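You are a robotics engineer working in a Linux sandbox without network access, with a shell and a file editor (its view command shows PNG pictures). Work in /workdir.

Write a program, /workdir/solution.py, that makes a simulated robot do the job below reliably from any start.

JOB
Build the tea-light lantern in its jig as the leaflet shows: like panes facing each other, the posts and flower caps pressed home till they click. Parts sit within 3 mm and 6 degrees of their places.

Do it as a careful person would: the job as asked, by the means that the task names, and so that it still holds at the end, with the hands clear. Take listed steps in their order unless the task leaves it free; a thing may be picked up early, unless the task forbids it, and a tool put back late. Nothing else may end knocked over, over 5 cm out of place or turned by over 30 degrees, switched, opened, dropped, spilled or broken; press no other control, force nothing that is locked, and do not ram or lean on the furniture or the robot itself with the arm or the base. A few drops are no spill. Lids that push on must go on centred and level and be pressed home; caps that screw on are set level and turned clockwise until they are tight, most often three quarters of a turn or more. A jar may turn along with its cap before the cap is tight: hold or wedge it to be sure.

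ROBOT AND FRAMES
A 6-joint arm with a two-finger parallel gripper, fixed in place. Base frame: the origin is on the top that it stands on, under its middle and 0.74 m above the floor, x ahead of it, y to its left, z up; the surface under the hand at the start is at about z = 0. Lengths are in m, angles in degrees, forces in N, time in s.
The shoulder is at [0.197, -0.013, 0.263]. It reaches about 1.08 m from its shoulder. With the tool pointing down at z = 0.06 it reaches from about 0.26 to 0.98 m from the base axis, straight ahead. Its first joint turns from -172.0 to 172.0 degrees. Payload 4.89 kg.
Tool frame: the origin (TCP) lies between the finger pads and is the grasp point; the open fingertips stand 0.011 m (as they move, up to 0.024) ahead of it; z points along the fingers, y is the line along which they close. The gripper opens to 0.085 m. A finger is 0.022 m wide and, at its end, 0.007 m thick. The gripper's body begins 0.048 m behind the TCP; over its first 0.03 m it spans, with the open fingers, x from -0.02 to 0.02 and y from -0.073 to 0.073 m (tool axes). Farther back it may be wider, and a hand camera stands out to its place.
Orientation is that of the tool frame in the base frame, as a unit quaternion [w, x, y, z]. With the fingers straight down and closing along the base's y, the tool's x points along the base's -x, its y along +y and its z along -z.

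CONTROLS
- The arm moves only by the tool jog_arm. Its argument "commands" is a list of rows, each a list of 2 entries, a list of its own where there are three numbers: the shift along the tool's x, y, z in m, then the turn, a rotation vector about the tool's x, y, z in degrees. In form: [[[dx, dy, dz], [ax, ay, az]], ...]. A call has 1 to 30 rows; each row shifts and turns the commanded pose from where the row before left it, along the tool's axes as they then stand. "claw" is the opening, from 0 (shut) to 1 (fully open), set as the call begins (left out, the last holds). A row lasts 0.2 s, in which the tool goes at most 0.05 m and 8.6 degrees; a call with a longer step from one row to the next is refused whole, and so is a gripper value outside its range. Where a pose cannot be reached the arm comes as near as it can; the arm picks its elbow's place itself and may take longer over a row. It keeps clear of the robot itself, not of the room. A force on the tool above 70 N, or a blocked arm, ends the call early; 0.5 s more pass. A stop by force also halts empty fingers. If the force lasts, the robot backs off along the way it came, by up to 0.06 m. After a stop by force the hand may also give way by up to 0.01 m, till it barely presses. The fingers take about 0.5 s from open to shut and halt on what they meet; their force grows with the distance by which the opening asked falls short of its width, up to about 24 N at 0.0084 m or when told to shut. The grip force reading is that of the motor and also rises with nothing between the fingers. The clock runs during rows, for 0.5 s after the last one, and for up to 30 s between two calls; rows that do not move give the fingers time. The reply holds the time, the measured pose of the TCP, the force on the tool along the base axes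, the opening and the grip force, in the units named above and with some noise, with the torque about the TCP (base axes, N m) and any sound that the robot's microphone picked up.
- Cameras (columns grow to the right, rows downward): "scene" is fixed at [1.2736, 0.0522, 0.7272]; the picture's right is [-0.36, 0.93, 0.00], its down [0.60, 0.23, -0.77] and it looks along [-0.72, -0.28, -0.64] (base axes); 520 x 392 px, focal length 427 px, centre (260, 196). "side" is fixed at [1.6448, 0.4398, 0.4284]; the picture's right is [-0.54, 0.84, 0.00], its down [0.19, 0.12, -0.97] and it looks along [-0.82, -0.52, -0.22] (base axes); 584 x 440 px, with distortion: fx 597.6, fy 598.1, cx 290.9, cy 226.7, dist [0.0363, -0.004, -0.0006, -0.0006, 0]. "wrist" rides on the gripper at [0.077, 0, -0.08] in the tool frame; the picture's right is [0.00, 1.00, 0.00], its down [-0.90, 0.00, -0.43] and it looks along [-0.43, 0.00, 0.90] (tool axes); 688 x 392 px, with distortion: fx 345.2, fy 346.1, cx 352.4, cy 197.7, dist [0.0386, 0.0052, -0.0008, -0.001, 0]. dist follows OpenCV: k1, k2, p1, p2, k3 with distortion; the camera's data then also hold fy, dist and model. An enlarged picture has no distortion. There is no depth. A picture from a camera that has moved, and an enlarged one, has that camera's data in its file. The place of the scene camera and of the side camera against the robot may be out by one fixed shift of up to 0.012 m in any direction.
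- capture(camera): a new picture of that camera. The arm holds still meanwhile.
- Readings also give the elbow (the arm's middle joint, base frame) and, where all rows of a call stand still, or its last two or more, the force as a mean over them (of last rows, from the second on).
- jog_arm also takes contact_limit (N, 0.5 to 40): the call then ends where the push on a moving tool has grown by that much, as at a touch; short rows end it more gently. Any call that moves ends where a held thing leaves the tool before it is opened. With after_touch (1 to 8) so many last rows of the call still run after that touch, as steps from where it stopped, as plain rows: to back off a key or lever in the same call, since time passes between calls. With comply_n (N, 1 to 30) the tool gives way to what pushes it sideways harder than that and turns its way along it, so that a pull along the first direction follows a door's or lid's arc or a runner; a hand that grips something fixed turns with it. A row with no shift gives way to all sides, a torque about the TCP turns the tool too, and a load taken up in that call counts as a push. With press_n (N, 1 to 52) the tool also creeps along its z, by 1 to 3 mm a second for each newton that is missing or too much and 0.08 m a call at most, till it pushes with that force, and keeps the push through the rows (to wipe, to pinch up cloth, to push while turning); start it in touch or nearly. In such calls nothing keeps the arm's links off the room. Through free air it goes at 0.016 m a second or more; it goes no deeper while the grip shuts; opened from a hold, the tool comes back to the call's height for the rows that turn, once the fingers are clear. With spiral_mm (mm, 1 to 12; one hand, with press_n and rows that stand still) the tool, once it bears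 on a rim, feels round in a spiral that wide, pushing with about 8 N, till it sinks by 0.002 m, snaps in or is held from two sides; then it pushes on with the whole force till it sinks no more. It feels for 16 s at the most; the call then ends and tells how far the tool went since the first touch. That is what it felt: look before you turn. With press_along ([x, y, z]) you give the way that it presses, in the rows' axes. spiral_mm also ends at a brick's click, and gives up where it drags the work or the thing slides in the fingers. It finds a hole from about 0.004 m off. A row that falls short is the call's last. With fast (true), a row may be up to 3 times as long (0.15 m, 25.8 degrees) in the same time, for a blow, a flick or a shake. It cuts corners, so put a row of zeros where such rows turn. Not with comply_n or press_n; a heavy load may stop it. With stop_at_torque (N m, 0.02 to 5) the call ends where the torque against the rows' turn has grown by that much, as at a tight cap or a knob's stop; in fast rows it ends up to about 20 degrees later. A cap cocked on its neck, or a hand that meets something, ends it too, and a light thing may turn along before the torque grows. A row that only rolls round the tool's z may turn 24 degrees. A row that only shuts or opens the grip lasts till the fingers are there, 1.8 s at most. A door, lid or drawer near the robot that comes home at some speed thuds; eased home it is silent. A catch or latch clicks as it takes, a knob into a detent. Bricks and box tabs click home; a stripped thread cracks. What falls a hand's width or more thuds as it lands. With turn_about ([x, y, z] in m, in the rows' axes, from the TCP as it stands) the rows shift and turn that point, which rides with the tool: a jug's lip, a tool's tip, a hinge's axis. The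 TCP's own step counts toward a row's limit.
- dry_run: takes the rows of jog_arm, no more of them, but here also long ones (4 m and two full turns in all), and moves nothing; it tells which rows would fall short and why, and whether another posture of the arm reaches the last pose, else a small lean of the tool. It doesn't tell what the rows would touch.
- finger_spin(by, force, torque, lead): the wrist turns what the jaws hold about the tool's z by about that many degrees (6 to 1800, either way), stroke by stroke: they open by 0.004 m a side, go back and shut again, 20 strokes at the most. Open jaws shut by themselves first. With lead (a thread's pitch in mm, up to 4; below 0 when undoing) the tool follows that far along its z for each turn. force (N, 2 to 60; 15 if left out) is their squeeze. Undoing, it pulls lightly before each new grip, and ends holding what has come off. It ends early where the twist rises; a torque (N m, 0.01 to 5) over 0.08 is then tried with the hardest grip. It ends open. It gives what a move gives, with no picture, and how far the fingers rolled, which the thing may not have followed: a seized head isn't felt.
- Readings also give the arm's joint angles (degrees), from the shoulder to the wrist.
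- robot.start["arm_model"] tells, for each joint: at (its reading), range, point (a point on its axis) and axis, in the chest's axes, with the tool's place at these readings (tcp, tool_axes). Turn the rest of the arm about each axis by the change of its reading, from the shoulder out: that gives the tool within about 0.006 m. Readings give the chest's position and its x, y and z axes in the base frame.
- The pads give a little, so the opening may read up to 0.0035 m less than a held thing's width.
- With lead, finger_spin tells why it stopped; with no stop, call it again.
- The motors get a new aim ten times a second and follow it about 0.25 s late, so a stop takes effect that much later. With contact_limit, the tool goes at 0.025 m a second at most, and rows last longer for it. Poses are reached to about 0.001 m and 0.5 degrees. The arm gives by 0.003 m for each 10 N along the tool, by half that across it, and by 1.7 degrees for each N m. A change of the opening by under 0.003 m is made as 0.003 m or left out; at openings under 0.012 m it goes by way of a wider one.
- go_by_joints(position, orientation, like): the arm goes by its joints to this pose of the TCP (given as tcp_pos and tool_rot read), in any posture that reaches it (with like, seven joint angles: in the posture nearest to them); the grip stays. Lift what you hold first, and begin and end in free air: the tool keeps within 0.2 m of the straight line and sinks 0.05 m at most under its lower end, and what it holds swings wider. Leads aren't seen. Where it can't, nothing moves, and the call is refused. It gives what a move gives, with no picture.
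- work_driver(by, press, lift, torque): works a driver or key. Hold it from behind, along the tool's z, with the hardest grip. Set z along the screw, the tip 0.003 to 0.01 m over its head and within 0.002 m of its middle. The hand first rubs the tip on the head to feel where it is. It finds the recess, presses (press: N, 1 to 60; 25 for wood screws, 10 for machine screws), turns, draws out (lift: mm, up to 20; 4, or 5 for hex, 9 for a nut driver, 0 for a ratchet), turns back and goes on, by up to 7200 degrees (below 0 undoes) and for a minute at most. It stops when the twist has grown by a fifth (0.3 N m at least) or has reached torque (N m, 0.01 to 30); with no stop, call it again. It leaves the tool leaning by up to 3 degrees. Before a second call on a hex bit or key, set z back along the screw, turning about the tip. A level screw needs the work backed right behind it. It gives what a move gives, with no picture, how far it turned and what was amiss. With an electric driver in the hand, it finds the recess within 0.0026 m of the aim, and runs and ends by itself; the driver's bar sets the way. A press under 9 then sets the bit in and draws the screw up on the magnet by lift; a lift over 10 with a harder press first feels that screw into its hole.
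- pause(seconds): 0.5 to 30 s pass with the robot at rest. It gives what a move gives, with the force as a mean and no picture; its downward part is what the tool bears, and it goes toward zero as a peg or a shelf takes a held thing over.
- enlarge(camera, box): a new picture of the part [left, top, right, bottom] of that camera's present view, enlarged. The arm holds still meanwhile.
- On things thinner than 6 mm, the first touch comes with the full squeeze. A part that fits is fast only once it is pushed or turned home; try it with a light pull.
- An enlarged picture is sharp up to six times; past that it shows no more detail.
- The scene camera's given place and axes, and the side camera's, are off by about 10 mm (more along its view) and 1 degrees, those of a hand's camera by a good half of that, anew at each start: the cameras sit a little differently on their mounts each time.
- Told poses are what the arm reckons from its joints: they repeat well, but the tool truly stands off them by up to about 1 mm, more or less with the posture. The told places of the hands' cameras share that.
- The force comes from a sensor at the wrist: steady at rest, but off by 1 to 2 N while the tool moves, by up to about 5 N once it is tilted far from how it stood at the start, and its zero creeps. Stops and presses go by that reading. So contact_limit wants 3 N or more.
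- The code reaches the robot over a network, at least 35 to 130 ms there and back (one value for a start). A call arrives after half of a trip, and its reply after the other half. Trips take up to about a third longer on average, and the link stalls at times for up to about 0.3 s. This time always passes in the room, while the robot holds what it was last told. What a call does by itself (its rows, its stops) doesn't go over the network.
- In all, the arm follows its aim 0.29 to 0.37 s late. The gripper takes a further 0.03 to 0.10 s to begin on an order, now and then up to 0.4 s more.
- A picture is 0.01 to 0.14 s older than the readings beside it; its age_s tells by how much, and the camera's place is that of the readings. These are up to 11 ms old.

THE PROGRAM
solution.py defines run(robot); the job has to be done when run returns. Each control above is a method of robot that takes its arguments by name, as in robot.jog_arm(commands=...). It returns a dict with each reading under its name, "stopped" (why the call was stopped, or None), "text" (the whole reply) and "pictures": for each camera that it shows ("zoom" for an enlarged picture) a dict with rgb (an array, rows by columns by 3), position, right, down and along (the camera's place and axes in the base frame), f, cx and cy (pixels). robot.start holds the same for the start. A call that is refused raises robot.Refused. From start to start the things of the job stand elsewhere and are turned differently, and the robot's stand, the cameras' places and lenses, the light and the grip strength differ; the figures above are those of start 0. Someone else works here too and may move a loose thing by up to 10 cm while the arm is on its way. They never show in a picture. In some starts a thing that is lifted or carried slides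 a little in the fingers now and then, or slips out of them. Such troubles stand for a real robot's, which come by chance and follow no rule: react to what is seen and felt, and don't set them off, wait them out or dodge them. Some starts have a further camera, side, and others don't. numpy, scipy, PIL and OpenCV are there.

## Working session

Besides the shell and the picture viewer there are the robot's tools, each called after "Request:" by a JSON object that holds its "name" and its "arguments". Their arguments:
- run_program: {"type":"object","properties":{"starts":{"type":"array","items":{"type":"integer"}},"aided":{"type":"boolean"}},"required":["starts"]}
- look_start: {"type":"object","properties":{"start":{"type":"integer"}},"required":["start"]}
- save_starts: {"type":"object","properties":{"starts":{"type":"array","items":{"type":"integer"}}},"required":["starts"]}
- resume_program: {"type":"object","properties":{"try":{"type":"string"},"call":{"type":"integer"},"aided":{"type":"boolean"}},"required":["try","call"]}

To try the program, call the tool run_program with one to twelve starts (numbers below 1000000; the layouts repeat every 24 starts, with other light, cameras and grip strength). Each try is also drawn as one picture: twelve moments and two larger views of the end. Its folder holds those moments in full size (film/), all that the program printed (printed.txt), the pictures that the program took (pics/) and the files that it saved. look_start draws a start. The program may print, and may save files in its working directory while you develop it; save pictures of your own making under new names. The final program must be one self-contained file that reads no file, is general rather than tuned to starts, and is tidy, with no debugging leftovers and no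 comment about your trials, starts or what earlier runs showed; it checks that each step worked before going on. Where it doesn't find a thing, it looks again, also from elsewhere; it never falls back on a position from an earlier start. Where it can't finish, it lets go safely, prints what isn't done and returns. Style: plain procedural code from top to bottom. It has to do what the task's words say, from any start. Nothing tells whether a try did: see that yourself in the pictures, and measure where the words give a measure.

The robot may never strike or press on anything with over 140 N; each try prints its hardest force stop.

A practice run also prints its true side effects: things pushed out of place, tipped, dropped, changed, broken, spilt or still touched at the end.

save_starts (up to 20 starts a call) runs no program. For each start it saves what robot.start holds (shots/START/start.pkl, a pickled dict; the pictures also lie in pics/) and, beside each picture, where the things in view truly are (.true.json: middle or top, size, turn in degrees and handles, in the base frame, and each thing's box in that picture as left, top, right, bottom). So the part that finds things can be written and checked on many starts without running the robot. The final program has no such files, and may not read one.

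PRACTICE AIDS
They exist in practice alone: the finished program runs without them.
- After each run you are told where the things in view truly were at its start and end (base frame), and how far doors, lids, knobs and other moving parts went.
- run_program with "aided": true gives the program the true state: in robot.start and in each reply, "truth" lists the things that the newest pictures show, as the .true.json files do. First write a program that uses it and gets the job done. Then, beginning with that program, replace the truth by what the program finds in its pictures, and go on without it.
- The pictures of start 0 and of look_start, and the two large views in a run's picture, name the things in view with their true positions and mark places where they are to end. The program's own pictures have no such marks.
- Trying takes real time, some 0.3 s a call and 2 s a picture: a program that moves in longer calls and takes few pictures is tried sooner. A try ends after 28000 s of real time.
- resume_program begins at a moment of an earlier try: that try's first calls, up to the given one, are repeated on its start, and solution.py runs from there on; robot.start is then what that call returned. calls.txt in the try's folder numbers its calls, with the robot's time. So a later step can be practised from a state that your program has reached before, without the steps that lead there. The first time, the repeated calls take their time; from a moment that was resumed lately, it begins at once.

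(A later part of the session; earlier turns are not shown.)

View /workdir/pics/a.png

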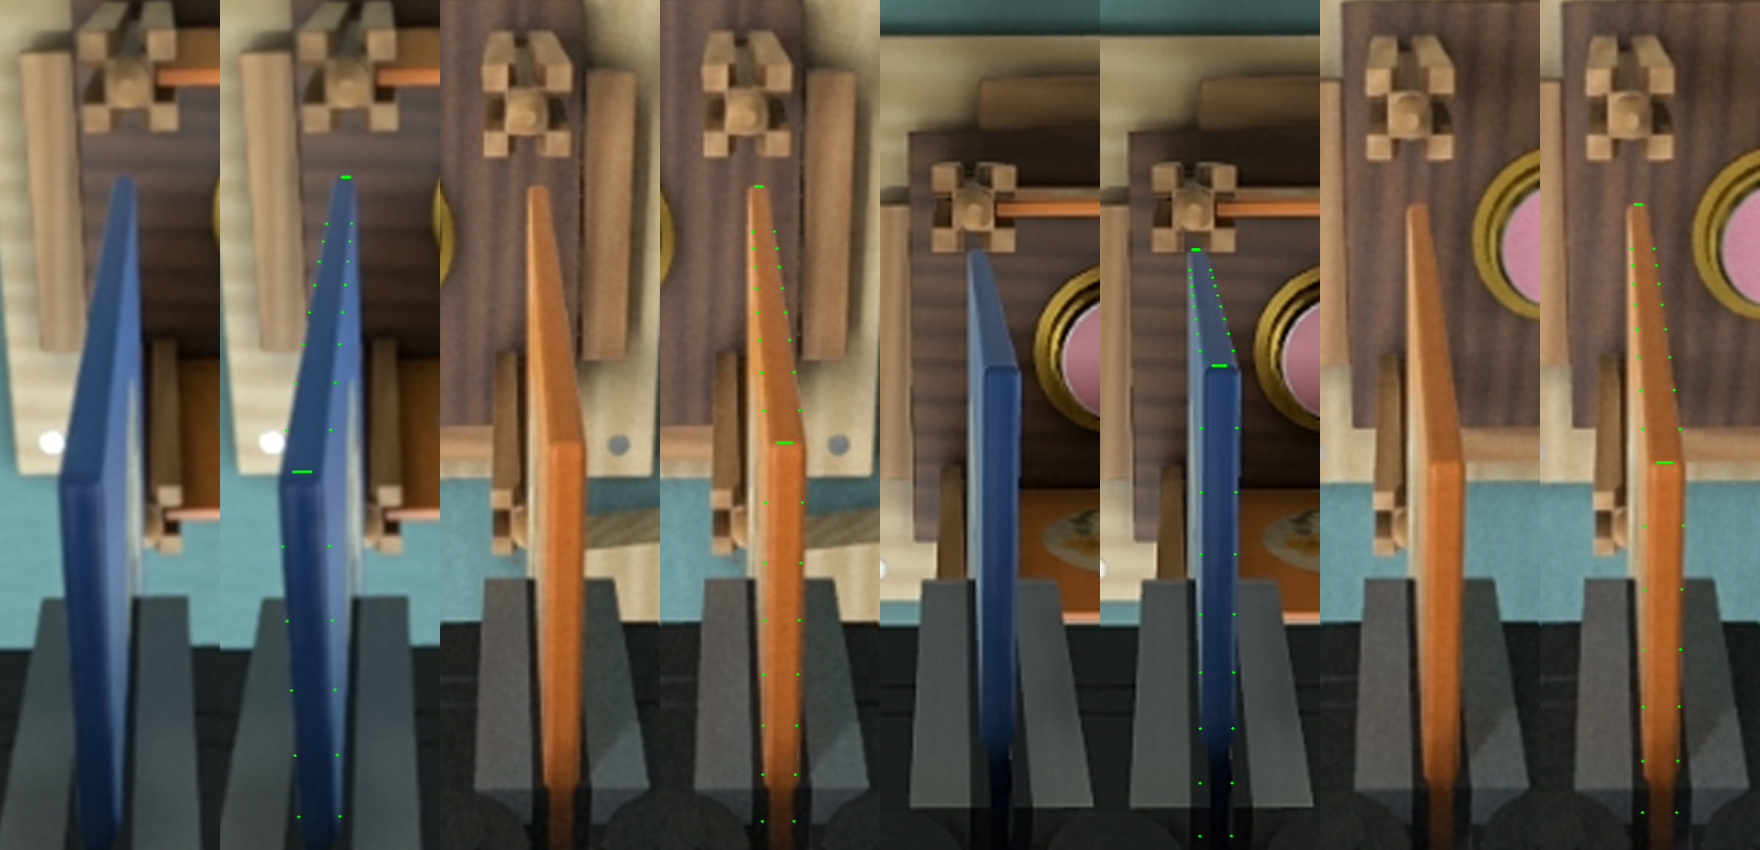

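```bash
cd /workdir && ls && wc -l src/*.py && cat src/10_base.py src/20_edges.py
```

```text
__pycache__
e1.py
e10.py
e11.py
e12.py
e13.py
e2.py
e3.py
e4.py
e5.py
e6.py
e7.py
e8.py
e9.py
ed.py
exp.py
k10.pkl
last.sh
lay.py
layouts.pkl
lib0.py
m6_cam.npy
m6_tcp.npy
mk.sh
off.py
panes.pkl
pics
pole2.pkl
posts.py
r2.py
rep.py
roof2.json
runs
sh.py
sheet.py
shots
sim.py
solution.py
src
src_v0
src_v1
src_v2
src_v3
src_v4
st.py
start0
t1.py
t10.py
t11.py
t12.py
t13.py
t14.py
t15.py
t16.py
t17.py
t18.py
t19.py
t2.py
t20.py
t21.py
t22.py
t23.py
t24.py
t25.py
t26.py
t27.py
t28.py
t29.py
t3.py
t30.py
t31.py
t32.py
t33.py
t34.py
t35.py
t36.py
t37.py
t38.py
t39.py
t4.py
t40.py
t41.py
t5.py
t6.py
t7.py
t8.py
t9.py
tab.py
vis0.py
x_drop.py
x_drop2.py
x_flat.py
x_tip.py
  140 src/10_base.py
  214 src/20_edges.py
  115 src/25_search.py
  177 src/30_models.py
  167 src/40_plan.py
  156 src/50_look.py
  317 src/60_job.py
   96 src/dev.py
 1382 total
"""Build the tea-light lantern: cup, tea light, posts, panes, roof frame and flower caps.

Things are found by their colours, measured by their edges with the wrist camera, measured again
in the hand, set in by feel, and looked at once more. Lengths are in m, angles in degrees.
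"""
import cv2
import numpy as np
from scipy.ndimage import gaussian_filter1d
from scipy.optimize import least_squares
from scipy.spatial.transform import Rotation

UP = np.array([0.0, 0.0, 1.0])

# The arm: first joint's axis, shoulder height, link lengths and wrist offsets.
AXIS, SHOULDER_Z = np.array([0.06, 0.0, 0.0]), 0.263
UPPER_ARM, FOREARM, SIDE_OFFSET, WRIST_LINK, TOOL_LENGTH = 0.425, 0.392, 0.134, 0.100, 0.242
FULL_OPENING = 0.0852

# Its base plate and its mast as boxes: a point, half length, half width, bottom and top.
BODY = [((0, -0.035, 0), (0.152, 0.185, 0, 0.098)), ((-0.1, -0.18, 0), (0.036, 0.036, 0, 1.5))]

# The wrist camera's nominal place, and its right, down and along axes, in the tool frame.
LENS_AT = np.array([0.077, 0.0, -0.079])
LENS_AXES = Rotation.from_matrix(np.array([[0, 1, 0], [-0.9028, 0, -0.43], [-0.43, 0, 0.9028]]).T).as_matrix()

now = {}      # the robot, its readings, its aim, its load, and the trail of the part that is on its way
known = {}    # the poses of the things that have been found
seen_in = {}  # the wrist picture in which each of them was last found
waiting = {}  # for each kind of part, the places in its stand that are still filled
built = []    # the parts that are set in


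class Trouble(Exception):
    """A step has not worked."""


# ---------------------------------------------------------------- poses (4 x 4 matrices)

def pose(position=(0, 0, 0), turn=(0, 0, 0)):
    """The pose at a position with a rotation vector; of several rows, as many poses."""
    T = np.zeros(np.broadcast(position, turn).shape[:-1] + (4, 4))
    T[..., :3, :3], T[..., :3, 3], T[..., 3, 3] = Rotation.from_rotvec(turn, degrees=True).as_matrix(), position, 1
    return T


def spin(yaw):
    return pose(turn=yaw * UP)


def shifted(T, shift):
    moved = T.copy()
    moved[:3, 3] += shift
    return moved


def raised(T, height):
    return shifted(T, height * UP)


def inverse(T):
    return np.linalg.inv(T)


def carry(T, points):
    return np.asarray(points, float) @ T[..., :3, :3].swapaxes(-1, -2) + (T[:3, 3] if T.ndim == 2 else T[:, None, :3, 3])


def turn_of(T):
    return Rotation.from_matrix(T[:3, :3]).as_rotvec(degrees=True)


def gap(A, B):
    return np.linalg.norm(A[:3, 3] - B[:3, 3])


def angle_between(A, B):
    return np.linalg.norm(turn_of(inverse(A) @ B))


def wrap(angle):
    return (angle + 180) % 360 - 180


def hand(position, heading, tilt=0.0):
    """Fingers down, the camera facing the heading, then the fingertips swung that way by tilt, which lowers the camera."""
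    return pose(position, heading * UP) @ pose(turn=(0, 180 - tilt, 0))


def grid(*axes):
    return np.stack(np.meshgrid(*axes, indexing="ij"), -1).reshape(-1, len(axes)).astype(float)


def copies(points, places):
    return (np.reshape(places, (-1, 1, 3)) + points).reshape(-1, 3)


# ---------------------------------------------------------------- moving the tool

def read(reply):
    w, x, y, z = reply["tool_rot"]
    now["at"] = pose(reply["tcp_pos"], Rotation.from_quat([x, y, z, w]).as_rotvec(degrees=True))
    now["width"] = reply["gripper_width"]
    now["clicked"] = now.get("clicked") or any(word in str(reply.get("heard")) for word in ("snap", "click"))
    return reply


def line(A, B, step=0.045):
    turn = turn_of(inverse(A) @ B)
    count = int(max(1, np.ceil(gap(A, B) / step), np.ceil(np.linalg.norm(turn) / 8.3)))
    return [shifted(A @ pose(turn=turn * k), (B - A)[:3, 3] * k) for k in np.arange(1, count + 1) / count]


def move(*poses, step=0.045, rest=0, opening=None, **options):
    """Take the tool through these poses, then stand still for some rows. Tells if it was stopped."""
    rows, last = [], now["aim"]
    for goal in poses:
        for T in line(last, goal, step):
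            change, last = inverse(last) @ T, T
            rows.append([change[:3, 3].tolist(), turn_of(change).tolist()])
    rows += [[[0, 0, 0], [0, 0, 0]]] * rest
    if opening is not None:
        options["claw"] = min(1.0, opening / FULL_OPENING)
    for first in range(0, len(rows), 30):
        stopped = read(now["robot"].jog_arm(commands=rows[first:first + 30], **options))["stopped"]
        if stopped:
            break
    on_aim = not stopped and gap(last, now["at"]) < 0.0008 and angle_between(last, now["at"]) < 0.5
    now["aim"] = last if on_aim else now["at"]
    if now["load"]:
        now["trail"][1:] = [now["at"][:3, 3]]
        if "left the tool" in str(stopped) or now["width"] < 0.001:
            now["load"] = None
            raise Trouble("it slipped out of the fingers")
    return bool(stopped)


def fingertip(opening):
    """How far the fingertips stand ahead of the TCP at an opening."""
    return np.interp(opening, [0, 0.02, 0.032, 0.047, 0.06, 0.072, 0.085],
                     [0.0238, 0.0237, 0.023, 0.0215, 0.019, 0.016, 0.011])


# ---------------------------------------------------------------- pictures

def view_of(picture, tool=None):
    """A picture with its camera's told pose; for the wrist camera, with the tool's pose too."""
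    view = dict(picture, told=pose(picture["position"]))
    view["told"][:3, :3] = Rotation.from_matrix(np.c_[picture["right"], picture["down"], picture["along"]]).as_matrix()
    if tool is not None:
        view["tool"] = pose(tool[:3, 3])
        view["tool"][:3, :3] = view["told"][:3, :3] @ LENS_AXES.T
    return view


def lens(view, mount=None):
    """The pose of a view's camera; mount is how the wrist camera sits off its nominal place."""
    if "tool" not in view:
        return view["told"]
    T = pose(LENS_AT)
    T[:3, :3] = LENS_AXES
    return view["tool"] @ T @ (now["mount"] if mount is None else mount)


def project(view, points, camera=None):
    d = carry(inverse(lens(view) if camera is None else camera), points)
    depth = np.maximum(d[..., 2], 1e-3)
    x, y = d[..., 0] / depth, d[..., 1] / depth
    if "dist" in view:
        k1, k2, p1, p2, k3 = view["dist"]
        r = np.minimum(x * x + y * y, 4.0)
        g = 1 + r * (k1 + r * (k2 + r * k3))
        x, y = x * g + 2 * p1 * x * y + p2 * (r + 2 * x * x), y * g + p1 * (r + 2 * y * y) + 2 * p2 * x * y
    return np.stack([view["f"] * x + view["cx"] - 0.5, view.get("fy", view["f"]) * y + view["cy"] - 0.5], -1)


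def in_picture(view, pixels):
    return np.all((pixels > 3) & (pixels < np.array(view["rgb"].shape[1::-1]) - 4), -1)


def snap(around=None, margin=0.008):
    """A wrist picture, enlarged round these points if any are given."""
    robot = now["robot"]
    if around is not None:
        frame = dict(now["frame"], tool=now["at"])
        pixels = project(frame, around)
        pad = margin * frame["f"] / np.linalg.norm(np.mean(around, 0) - lens(frame)[:3, 3])
        size = np.array(frame["rgb"].shape[1::-1], float)
        low, high = pixels.min(0) - pad, pixels.max(0) + pad
        half = size * np.clip(((high - low) / size).max(), 1 / 6, 1) / 2
        if half[0] < 0.45 * size[0]:
            middle = np.clip((low + high) / 2, half + 0.01, size - half - 0.01)
            reply = robot.enlarge(camera="wrist", box=[*(middle - half).tolist(), *(middle + half).tolist()])
            return view_of(reply["pictures"]["zoom"], now["at"])
    now["frame"] = robot.capture(camera="wrist")["pictures"]["wrist"]
    return view_of(now["frame"], now["at"])


# ---------------------------------------------------------------- measuring things by their edges
# A row of an edge model is a point on an edge, the edge's direction, the way out across it, two
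# directions that must face the camera (or zeros), and the colour that falls off on the way out.

BRIGHT, WARM, YELLOW, ANY = np.array([[0.4, 0.4, 0.2], [1.0, -0.6, -0.4], [0.4, 0.6, -0.7], [0, 0, 0]])
PINK, ORANGE, BLUE = np.array([[1.0, -1.0, 0.0], [0.8, -0.5, -0.6], [-0.6, -0.3, 0.9]])
ALWAYS, SIDE_SEEN, SIDE_HIDDEN = 0, 1, -1


def edge(start, end, out, colour, count=8, facing=(0, 0, 0), also_facing=(0, 0, 0)):
    start, end = np.array([start, end], float)
    along = (end - start) / np.linalg.norm(end - start)
    points = start + np.outer((np.arange(count) + 0.5) / count, end - start)
    return np.c_[points, np.tile(np.r_[along, out, facing, also_facing, colour], (count, 1))]


def oblong(middle, half_x, half_y, colour, count=8, when=ALWAYS, part=0.8):
    rows = []
    for out in np.array([[1, 0, 0], [0, 1, 0], [-1, 0, 0], [0, -1, 0]]):
        centre = middle + out * [half_x, half_y, 0]
        reach = np.cross(UP, out) * [half_x, half_y, 0] * part
        rows.append(edge(centre - reach, centre + reach, out, colour, count, when * out))
    return np.vstack(rows)


def box_outline(middle, halves, colour):
    """The edges of a box where a face that is seen meets one that is hidden."""
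    rows, faces = [], np.vstack([np.eye(3), -np.eye(3)])
    for seen in faces:
        for hidden in faces:
            centre, reach = middle + (seen + hidden) * halves, 0.85 * np.cross(seen, hidden) * halves
            if np.linalg.norm(reach) > 0.01:
                rows.append(edge(centre - reach, centre + reach, hidden, colour, 12, seen, -hidden))
    return np.vstack(rows)


def circle(middle, radius, colour, count=32, when=ALWAYS):
    angle = (np.arange(count) + 0.5) * 2 * np.pi / count
    out = np.c_[np.cos(angle), np.sin(angle), 0 * angle]
    return np.c_[middle + radius * out, np.cross(UP, out), out, when * out, 0 * out, np.tile(colour, (count, 1))]


def placed(T, model):
    turned = (model[:, 3:15].reshape(-1, 3) @ T[:3, :3].T).reshape(-1, 12)
    return np.c_[carry(T, model[:, :3]), turned, model[:, 15:]]


def all_round(model, turn=90):
    both = np.vstack([model, placed(np.diag([1.0, -1, 1, 1]), model)])
    return np.vstack([placed(spin(yaw), both) for yaw in range(0, 360, turn)])


def shown(view, camera, model):
    """The rows of a model that face the camera: their pixels, the way out across them, and the pixels per m."""
    points = model[:, :3]
    sight = camera[:3, 3] - points
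    pixels = project(view, points, camera)
    along, out = (project(view, points + 1e-4 * model[:, k:k + 3], camera) - pixels for k in (3, 6))
    across = along[:, ::-1] * [1, -1] / (np.linalg.norm(along, axis=1, keepdims=True) + 1e-12)
    across *= np.where(np.sum(across * out, 1, keepdims=True) < 0, -1, 1)
    facing = np.minimum(np.sum(model[:, 9:12] * sight, 1), np.sum(model[:, 12:15] * sight, 1)) >= 0
    rows = np.flatnonzero(facing & in_picture(view, pixels))
    return rows, pixels[rows], across[rows], view["f"] / np.median(np.abs(sight @ camera[:3, 2]))


def contrast(fall, colours):
    """How strongly falls of red, green and blue (last axis) show edges of these colours."""
    return np.where(colours.any(-1), np.sum(fall * colours, -1), 0.6 * np.linalg.norm(fall, axis=-1))


def find_edges(view, camera, model, reach):
    """Where a model's edges show within reach of their places: the rows found, their pixels and
    normals, the pixels per m, and how many rows ought to show."""
    rows, pixels, across, scale = shown(view, camera, model)
    if not len(rows):
        return rows, pixels, across, scale, 0
    width = np.clip(reach * scale, 2.0, 60.0)
    steps = np.arange(-width - 2, width + 2.01, 0.5)
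    image, each, along = view["rgb"].astype(np.float32), np.arange(len(rows)), across[:, ::-1] * [1, -1]
    profile = np.mean([cv2.remap(image, np.float32((pixels + k * along)[:, None] + steps[:, None] * across[:, None]),
                                 None, cv2.INTER_LINEAR, borderMode=cv2.BORDER_REPLICATE) for k in range(-2, 3)], 0)
    slope = contrast(-2 * gaussian_filter1d(profile, 2.0, axis=1, order=1), model[rows, None, 15:])
    best = (slope * (1 - 0.4 * (steps / width) ** 2))[:, 4:-4].argmax(1) + 4
    for _ in range(2):
        before, peak, after = (slope[each, best + k] for k in (-1, 0, 1))
        best = np.clip(best + (after > peak) - (before > peak), 1, len(steps) - 2)
    before, peak, after = (slope[each, best + k] for k in (-1, 0, 1))
    offset = steps[best] + 0.25 * (before - after) / np.minimum(before - 2 * peak + after, -1e-6)
    clear = (peak > 1.5) & (peak >= before) & (peak >= after)
    return rows[clear], (pixels + offset[:, None] * across)[clear], across[clear], scale, len(rows)


def change(values):
    """The pose of three shifts in mm and three turns."""
    return pose(values[..., :3] / 1000, values[..., 3:6])


def scan(view, model, T, tries, grain):
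    """Of these changes of a pose, which lie about a grain apart, how well each shows the edges."""
    rows, _, across, scale = shown(view, lens(view), placed(T, model))
    pixels = project(view, carry(T @ change(tries), model[rows, :3]))
    image = cv2.GaussianBlur(view["rgb"].astype(np.float32), (0, 0), max(0.7, 0.3 * grain * scale))
    last = np.array(image.shape[1::-1]) - 1
    inside, outside = (np.clip(np.rint(pixels + side * max(1, 0.5 * grain * scale) * across), 0, last).astype(int) for side in (-1, 1))
    fall = image[inside[..., 1], inside[..., 0]] - image[outside[..., 1], outside[..., 0]]
    return np.tanh(np.maximum(contrast(fall, model[rows, 15:]), 0) / 15).sum(1) / max(1, len(rows))


def rough_fits(views, model, T, spans):
    """For each view, the change of a pose within these spans at which the edges show best, and its grain.
    The views have to agree unless the mount is in doubt too."""
    levers = [np.linalg.norm(np.delete(model[:, :3], axis, 1), axis=1).max() for axis in range(3)]
    for grain in np.arange(0.001, 0.01, 0.0005):
        steps = np.r_[[1000 * grain] * 3, np.degrees(grain / np.array(levers))]
        if np.prod(2 * (spans[:6] // steps) + 1) < 6000:
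            break
    tries = grid(*(step * np.arange(-(span // step), span // step + 1) for span, step in zip(spans, steps)))
    evidence = np.array([scan(view, model, T, tries, grain) for view in views])
    if len(spans) == 6:
        evidence[:] = evidence.mean(0)
    return tries[np.argmax(evidence - 0.015 * np.sum((tries / np.maximum(spans[:6], 1e-6)) ** 2, 1), 1)], grain


def fit(views, model, T, spans):
    """Lay an edge model on the views. spans are how far its pose may be off along (mm) and about its
    own axes; six more of them fit the wrist camera's mount too. Gives the pose, the share of the
    edges that lie where it puts them, and the mount."""
    spans = np.array(spans, float)
    starts, grain = rough_fits(views, model, T, spans)
    values, free = np.r_[np.mean(starts, 0), np.zeros(6)], np.flatnonzero(spans)

    def varied(trial):
        values[free] = trial
        return T @ change(values[:6]), now["mount"] @ change(values[6:])

    def misses(trial):
        moved, mount = varied(trial)
        parts = [np.sum((project(view, carry(moved, model[rows, :3]), lens(view, mount)) - pixels) * across, 1) / scale * 1000
                 for view, (rows, pixels, across, scale, _) in zip(views, found)]
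        return np.concatenate(parts + [np.repeat(0.1 * trial / spans[free], 50)])

    guesses, mount = [T @ change(start) for start in starts], now["mount"]
    for reach in np.geomspace(1.3 * grain, 0.0007, 3):
        found = [find_edges(view, lens(view, mount), placed(guess, model), reach) for view, guess in zip(views, guesses)]
        if sum(len(rows) for rows, *_ in found) < 8:
            return T, 0.0, now["mount"]
        result = least_squares(misses, values[free], loss="cauchy", f_scale=200 * reach, xtol=1e-3, ftol=1e-4)
        moved, mount = varied(result.x)
        guesses = [moved] * len(views)
    limit = np.concatenate([np.full(len(rows), max(0.25 * min(2, len(views)), 600 / scale)) for rows, _, _, scale, _ in found])
    return moved, np.sum(np.abs(result.fun[:len(limit)]) < limit) / sum(count for *_, count in found), mount


def measure(model, T, spans):
    """Take a close picture and lay a model on it. Gives its pose, the share of its edges that show, and the view."""
    view = snap(carry(T, model[:, :3]), 0.003 + max(spans[:3]) / 1000)
    return *fit([view], model, T, spans)[:2], view
```

```bash
cd /workdir && cat src/60_job.py
```

```text
# ---------------------------------------------------------------- holding a part
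# A hold is a part together with the tool's pose in its frame.

TILTS = (0, -10, 10, -20, 20, -30, 30, -40, 40)


def holds(part, tilts=TILTS, rests=(np.eye(4),), bother=0, over=None, **changes):
    """The holds at these tilts of the tool on a part that rests in one of these poses, the best first.
    With over, the part is not set in but put down, turned over by that angle. A tilted finger
    holds a flat part with its lower corner."""
    part, result = dict(part, over=over, **changes), []
    tip = fingertip(part["width"])
    for tilt, side in grid(tilts, part["sides"]):
        corner = np.clip(tilt / 3000, -0.006, 0.006) * (part["inset"] < 0.01)
        T = hand((0, side, 0), 0, tilt) @ pose((-corner, 0, part["inset"] - tip))
        T = raised(T, part["low"] - carry(T, grid([-0.011, 0.011], [0], [tip]))[:, 2].min())
        result += [dict(part, tilt=tilt, rest=rest, grip=inverse(rest) @ T, bother=bother + abs(tilt - tilts[0]) / 8 + k / 2)
                   for k, rest in enumerate(rests)]
    return result


def stray_holds(part):
    """The holds on a part that may lie anyhow. The last of them only move it to where the first can be taken."""
    def lying(height, places, yaws=(0,)):
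        return [spin(yaw) @ pose((-z, 0, height), (0, 90, 0)) for z in places for yaw in yaws]

    kind, slanted = part["kind"], (-45, -55, -35)
    if kind == "tea light":
        return holds(part) + holds(part, bother=2, low=0.011)
    if kind == "cap":
        overturned, usual = [pose(0.006 * UP, (0, 180, 0))], holds(part, low=0.0015)
        return usual + holds(part, (-65,), overturned, 0, 120, low=0.001) + holds(part, TILTS, overturned, 10, 0, low=0.001)
    if kind == "post":
        low = dict(low=0.002, inset=0.009, hover=0.06, lift=0.04)
        best = holds(part, slanted, lying(0.009, (0.07, 0.085, 0.055)), 0, 90, **low)
        others = holds(part, (0, -25), lying(0.009, (0.05, 0.03, 0.07, 0.01, 0.09), (0, 180)), 10, 0, then=best[0], **low)
        return holds(part) + best + others
    if kind == "pane":
        aslant = dict(held_edges=part["outline"], short=0.042, lift=0.04)
        flat = dict(aslant, width=0.085, low=0.0, inset=0.005, held=(0.9, 3, 10, 10, 0.5, 0.5))
        best = (holds(part, slanted + (-25, -62), [T @ spin(90) for T in lying(0.0015, [0.08])], **flat)
                + holds(part, (35, 25), [T @ spin(90) for T in lying(0.0015, [0.08], [180])], 3, **flat))
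        others = holds(part, (0, -25), [T @ spin(90) for T in lying(0.0015, (0.048, 0.075, 0.02), (0, 180))], 14, 0, then=best[0], **flat)
        return holds(part) + best + others + holds(part, slanted, lying(0.0425, [0.08]), low=0.055, held=(3, 0.5, 10, 0.3, 10, 0.5), **aslant)
    return holds(part)


def opening_for(hold):
    return min(FULL_OPENING, hold["width"] + 0.014)


def ways_in(hold, held):
    """Each way round that a held part can be set in: its cost, and the seat turned that way."""
    balls, boxes = hand_balls(opening_for(hold)), obstacles()
    turned = [hold["seat"] @ spin(yaw) for yaw in range(0, 360, hold["turn"])]
    return [(cost(raised(known["foot"] @ T @ inverse(held), hold["short"]), balls, boxes), T) for T in turned]


def choose_hold(holds, places):
    """The easiest hold on any of the parts at these poses, and that pose turned to suit it.
    What has been tried on this part already is not readily tried again."""
    choices = []
    for hold in holds:
        bother, balls = hold["bother"], hand_balls(opening_for(hold))
        if bother < min((choice[0] for choice in choices), default=np.inf):
            if hold["over"] is None:
                bother += min(12, *(choice[0] / 4 for choice in ways_in(hold, inverse(hold["grip"]))))
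            for place in places:
                boxes = obstacles(but=place)
                for T in (place @ spin(yaw) for yaw in range(0, 360, hold["turn"])):
                    if T[2, :3] @ hold["rest"][2, :3] > 0.7:
                        grasp = T @ hold["grip"]
                        repeats = sum(gap(grasp, old) < 0.012 and angle_between(grasp, old) < 25 for old in now["tried"])
                        choices.append((bother + 4 * repeats + cost_from_above(grasp, balls, boxes) + strain(raised(grasp, hold["lift"])), hold, T))
    hold, T = easiest(choices)
    now["tried"].append(T @ hold["grip"])
    return hold, T


def backed_off(T, distance):
    """A tool pose moved up in the plane of its pads."""
    return shifted(T, distance * (UP - T[2, 1] * T[:3, 1]))


def approach(hold, place):
    """Go over a part, and measure it if it stands upright. Gives its pose, and whether it is there."""
    travel(backed_off(place @ hold["grip"], hold["hover"]), opening_for(hold))
    if place[2, 2] < 0.995:
        return place, True
    found, share, _ = measure(hold["edges"], place, hold["waiting"])
    return pose((*found[:2, 3], place[2, 3]), np.degrees(np.arctan2(found[1, 0], found[0, 0])) * UP), share > 0.35


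def take(hold, place):
    """Lower the fingers round a part, grip it and lift it clear."""
    grasp, by_edges = place @ hold["grip"], hold["width"] > 0.08
    now.update(aim=now["at"], clicked=False)
    move(backed_off(grasp, hold["hover"] - 0.015))
    if move(raised(grasp, -0.004 * by_edges), step=0.005, contact_limit=5):
        height = (now["at"] - grasp)[2, 3]
        if height > 0.002:
            raise Trouble("the fingers met something on their way down")
        grasp = raised(grasp, height + 0.002 * (not by_edges))
        move(grasp)
    move(rest=1, opening=hold["width"] - 0.012 if by_edges else 0)
    if abs(now["width"] - hold["width"]) > min(0.004, hold["width"] / 2):
        raise Trouble("the fingers did not close on it")
    now["load"] = hold, inverse(grasp) @ place
    move(raised(grasp, 0.025), step=0.01)
    move(raised(grasp, hold["lift"]), step=0.03)


def release():
    hold, now["load"] = now["load"][0], None
    move(rest=1, opening=opening_for(hold))
    move(now["at"] @ pose(-0.02 * UP), within_reach(raised(now["at"] @ pose(-0.02 * UP), hold["hover"] - 0.02)))


def put_down():
    """Set the held part down on a free spot near the jig, where it is easy to take again."""
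    (hold, held), boxes, choices = now["load"], obstacles(), []
    balls, over = hand_balls(opening_for(hold), now["load"]), hold["over"] or 0
    height = -(carry(hand((0, 0, 0), 0, hold["tilt"] + over), balls[:, :3])[:, 2] - balls[:, 3]).min()
    for radius, bearing, heading in grid([0.19, 0.27], range(0, 360, 15), range(0, 360, 30)):
        spot = carry(known["foot"], radius * spin(bearing)[:3, 0])
        T = hand(spot + (height + 0.005) * UP, heading, hold["tilt"] + over)
        later = cost_from_above(T @ held @ hold.get("then", hold)["grip"], hand_balls(opening_for(hold)), boxes)
        choices.append((cost_from_above(T, balls, boxes) + later + 100 * max(0, 0.12 - distances([spot], boxes)[1:].min()), T))
    T, = easiest(choices)
    travel(raised(T, 0.015))
    move(raised(T, 0 if over > 90 else -0.008), step=0.004, contact_limit=3)
    now["source"] = now["at"] @ held
    release()


def let_go():
    """Put down what is held, or else open the fingers a little and rise clear."""
    if now["load"]:
        put_down()
    move(rest=1, opening=now["width"] + 0.012)
    move(within_reach(raised(now["at"], np.clip(0.2 - now["at"][2, 3], 0.02, 0.07))))


# ---------------------------------------------------------------- the steps

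def colour_at(place):
    pixels = project(seen_in["pane"], carry(place, grid(np.linspace(-0.04, 0.04, 9), [0], [0.093])))
    columns, rows = np.rint(pixels[in_picture(seen_in["pane"], pixels)]).astype(int).T
    return max(("orange", "blue"), key=lambda colour: colour_maps(seen_in["pane"])[colour][rows, columns].sum())


def fetch(part):
    """Take the handiest of the waiting parts. From here on it has a trail, by which it can be found again."""
    kind = part["kind"]
    for _ in range(3):
        locate(kind)
        places = known[kind] @ pose(waiting[kind])
        hold, place = choose_hold(holds(part), [T for T in places if kind != "pane" or colour_at(T) == part["colour"]])
        found, there = approach(hold, place)
        if there:
            break
    waiting[kind] = waiting[kind][[gap(T, place) > 0.001 for T in places]]
    now.update(source=found, trail=[place[:3, 3]])
    if not there:
        raise Trouble("it is not where it was seen")
    take(hold, found)


def retrieve(part):
    """Find a part that has got away and take it again, unless it turns out to sit on its seat."""
    place, seat = find_stray(part), known["foot"] @ part["seat"]
    now.update(source=place, trail=[place[:3, 3]])
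    if gap(place, seat) > part["play"] or place[2, 2] < 0.997:
        hold, place = choose_hold(stray_holds(part), [place])
        found, there = approach(hold, place)
        if not there:
            raise Trouble("it is not where it was seen")
        take(hold, found)


def measure_load(edges, spans):
    """Measure how the part sits in the fingers, where it may have slid or swung. A round part rights
    itself on its seat, so only its place counts."""
    hold, held = now["load"]
    pivot = pose(carry(inverse(held), (fingertip(hold["width"]) - hold["inset"]) * UP))
    believed = now["at"] @ held @ pivot
    found, share, _ = measure(placed(inverse(pivot), edges), believed, spans)
    if hold["turn"] < 90:
        found[:3, :3] = believed[:3, :3]
    if share > 0.3:
        now["load"] = hold, inverse(now["at"]) @ found @ inverse(pivot)


def measure_lantern():
    """Follow the foot through the play that it has in its jig."""
    foot, share, _ = measure(lantern_edges(), known["foot"], (2, 2, 0, 0, 0, 1))
    if share > 0.3 and gap(foot, known["foot"]) < 0.003:
        known["foot"] = foot


def set_in():
    """Bring the held part over its seat and lower it in, feeling for the way if it lands on an edge."""
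    hold = now["load"][0]
    seat, = easiest(ways_in(*now["load"]))

    def tool_at(height):
        return raised(known["foot"] @ seat @ inverse(now["load"][1]), height)

    def height():
        return (inverse(known["foot"] @ seat) @ now["at"] @ now["load"][1])[2, 3]

    for _ in range(4):
        travel(tool_at(hold["entry"] + max(0.032, hold["hover"] - 0.015)))
        measure_load(hold.get("held_edges", hold["edges"]), hold["held"])
        if hold["kind"] == "post":
            measure_load(TIP_EDGES, (0, 0, 0, 0.4, 3.5, 0))
        if now["at"][2, 2] < -0.85:
            measure_lantern()
        now["aim"] = now["at"]
        move(tool_at(hold["entry"] + 0.008), rest=3)
        now["aim"] = now["at"]
        move(tool_at(hold["entry"] + 0.003), tool_at(max(-0.002, hold["short"] - 0.015)), step=0.005, contact_limit=5)
        for feel in ({}, {}, {"spiral_mm": 2.5}):
            if hold["kind"] != "pane" and height() > hold["short"]:
                move(rest=4, press_n=8, press_along=(-now["at"][2, :3]).tolist(), **feel)
        if height() < hold["short"]:
            return release()
        move(raised(now["at"], hold["entry"] + 0.02 - height()), step=0.01)
    raise Trouble("it would not go in")


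def is_seated(part):
    """Look from above whether a part sits on its seat; one that is yet to click stands a little proud."""
    hold, place = choose_hold(holds(part), [raised(known["foot"] @ part["seat"], part["short"])])
    place = raised(place, (0.001 if part["press"] else 0) - part["short"])
    travel(raised(place @ hold["grip"], hold["hover"]), opening_for(hold))
    found, share, view = measure(part.get("seated_edges", part["edges"]), place, part["seated"])
    colour = likeness(view, lies_of(part)[0][1][:1], found[None])[0]
    return share > 0.35 and colour > 0.2 and gap(found, place) < part["play"]


def press_home(part):
    """Press on a part with the shut fingers until it clicks."""
    place = known["foot"] @ part["seat"]
    top = carry(place, (part["press"] + fingertip(0)) * UP)
    balls, boxes = hand_balls(0), obstacles()
    heading = np.degrees(np.arctan2(-now["at"][0, 1], now["at"][1, 1]))
    T, = easiest((cost(T, balls, boxes), T) for T in (hand(top, heading + turn) for turn in range(0, 360, 30)))
    travel(raised(T, 0.01), 0)
    now["aim"] = now["at"]
    if move(raised(T, 0.005), raised(T, -0.004), step=0.004, contact_limit=4):
        for force in (20, 28, 36):
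            move(rest=3, press_n=force)
            if now["clicked"]:
                break
    move(raised(now["at"], 0.04))
    if not now["clicked"]:
        raise Trouble("it did not click home")


def bring_to_seat(part):
    """Get a part onto its seat, from where it waits or from where it has got to."""
    if not now["trail"]:
        fetch(part)
    elif not is_seated(part):
        retrieve(part)
    if now["load"] and now["load"][0]["over"] is not None:
        raise Trouble("it has to be put down and taken anew")
    if now["load"]:
        set_in()
        if not is_seated(part):
            raise Trouble("it does not sit right")


def install(part):
    """Do one step of the leaflet, trying again from wherever a failed try leaves the part."""
    troubles = []
    now.update(trail=[], tried=[])
    for _ in range(15):
        try:
            if troubles:
                let_go()
            bring_to_seat(part)
            if part["press"]:
                press_home(part)
            built.append(part)
            return
        except (Trouble, now["robot"].Refused) as trouble:
            print(f"The {part['kind']}: {trouble}.")
            troubles.append(str(trouble))
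            if troubles[-4:] == [str(trouble)] * 4:
                break
    raise Trouble(f"the {part['kind']} could not be set in")


def run(robot):
    for table in (now, known, seen_in, waiting, built):
        table.clear()
    now.update(robot=robot, load=None, mount=np.eye(4))
    read(robot.start)
    now["aim"] = now["at"]
    waiting.update({kind: SLOTS.get(kind, np.zeros((1, 3))) for kind in PARTS})
    try:
        survey()
        for part in STEPS:
            install(part)
        print("The lantern is built.")
    except (Trouble, robot.Refused) as trouble:
        print(f"Stopped, as {trouble}. Not done: {', '.join(part['kind'] for part in STEPS[len(built):])}.")
    try:
        let_go()
    except Trouble:
        if now["load"]:
            move(raised(now["at"], -now["at"][2, 3]), step=0.005, contact_limit=3)
            release()
```

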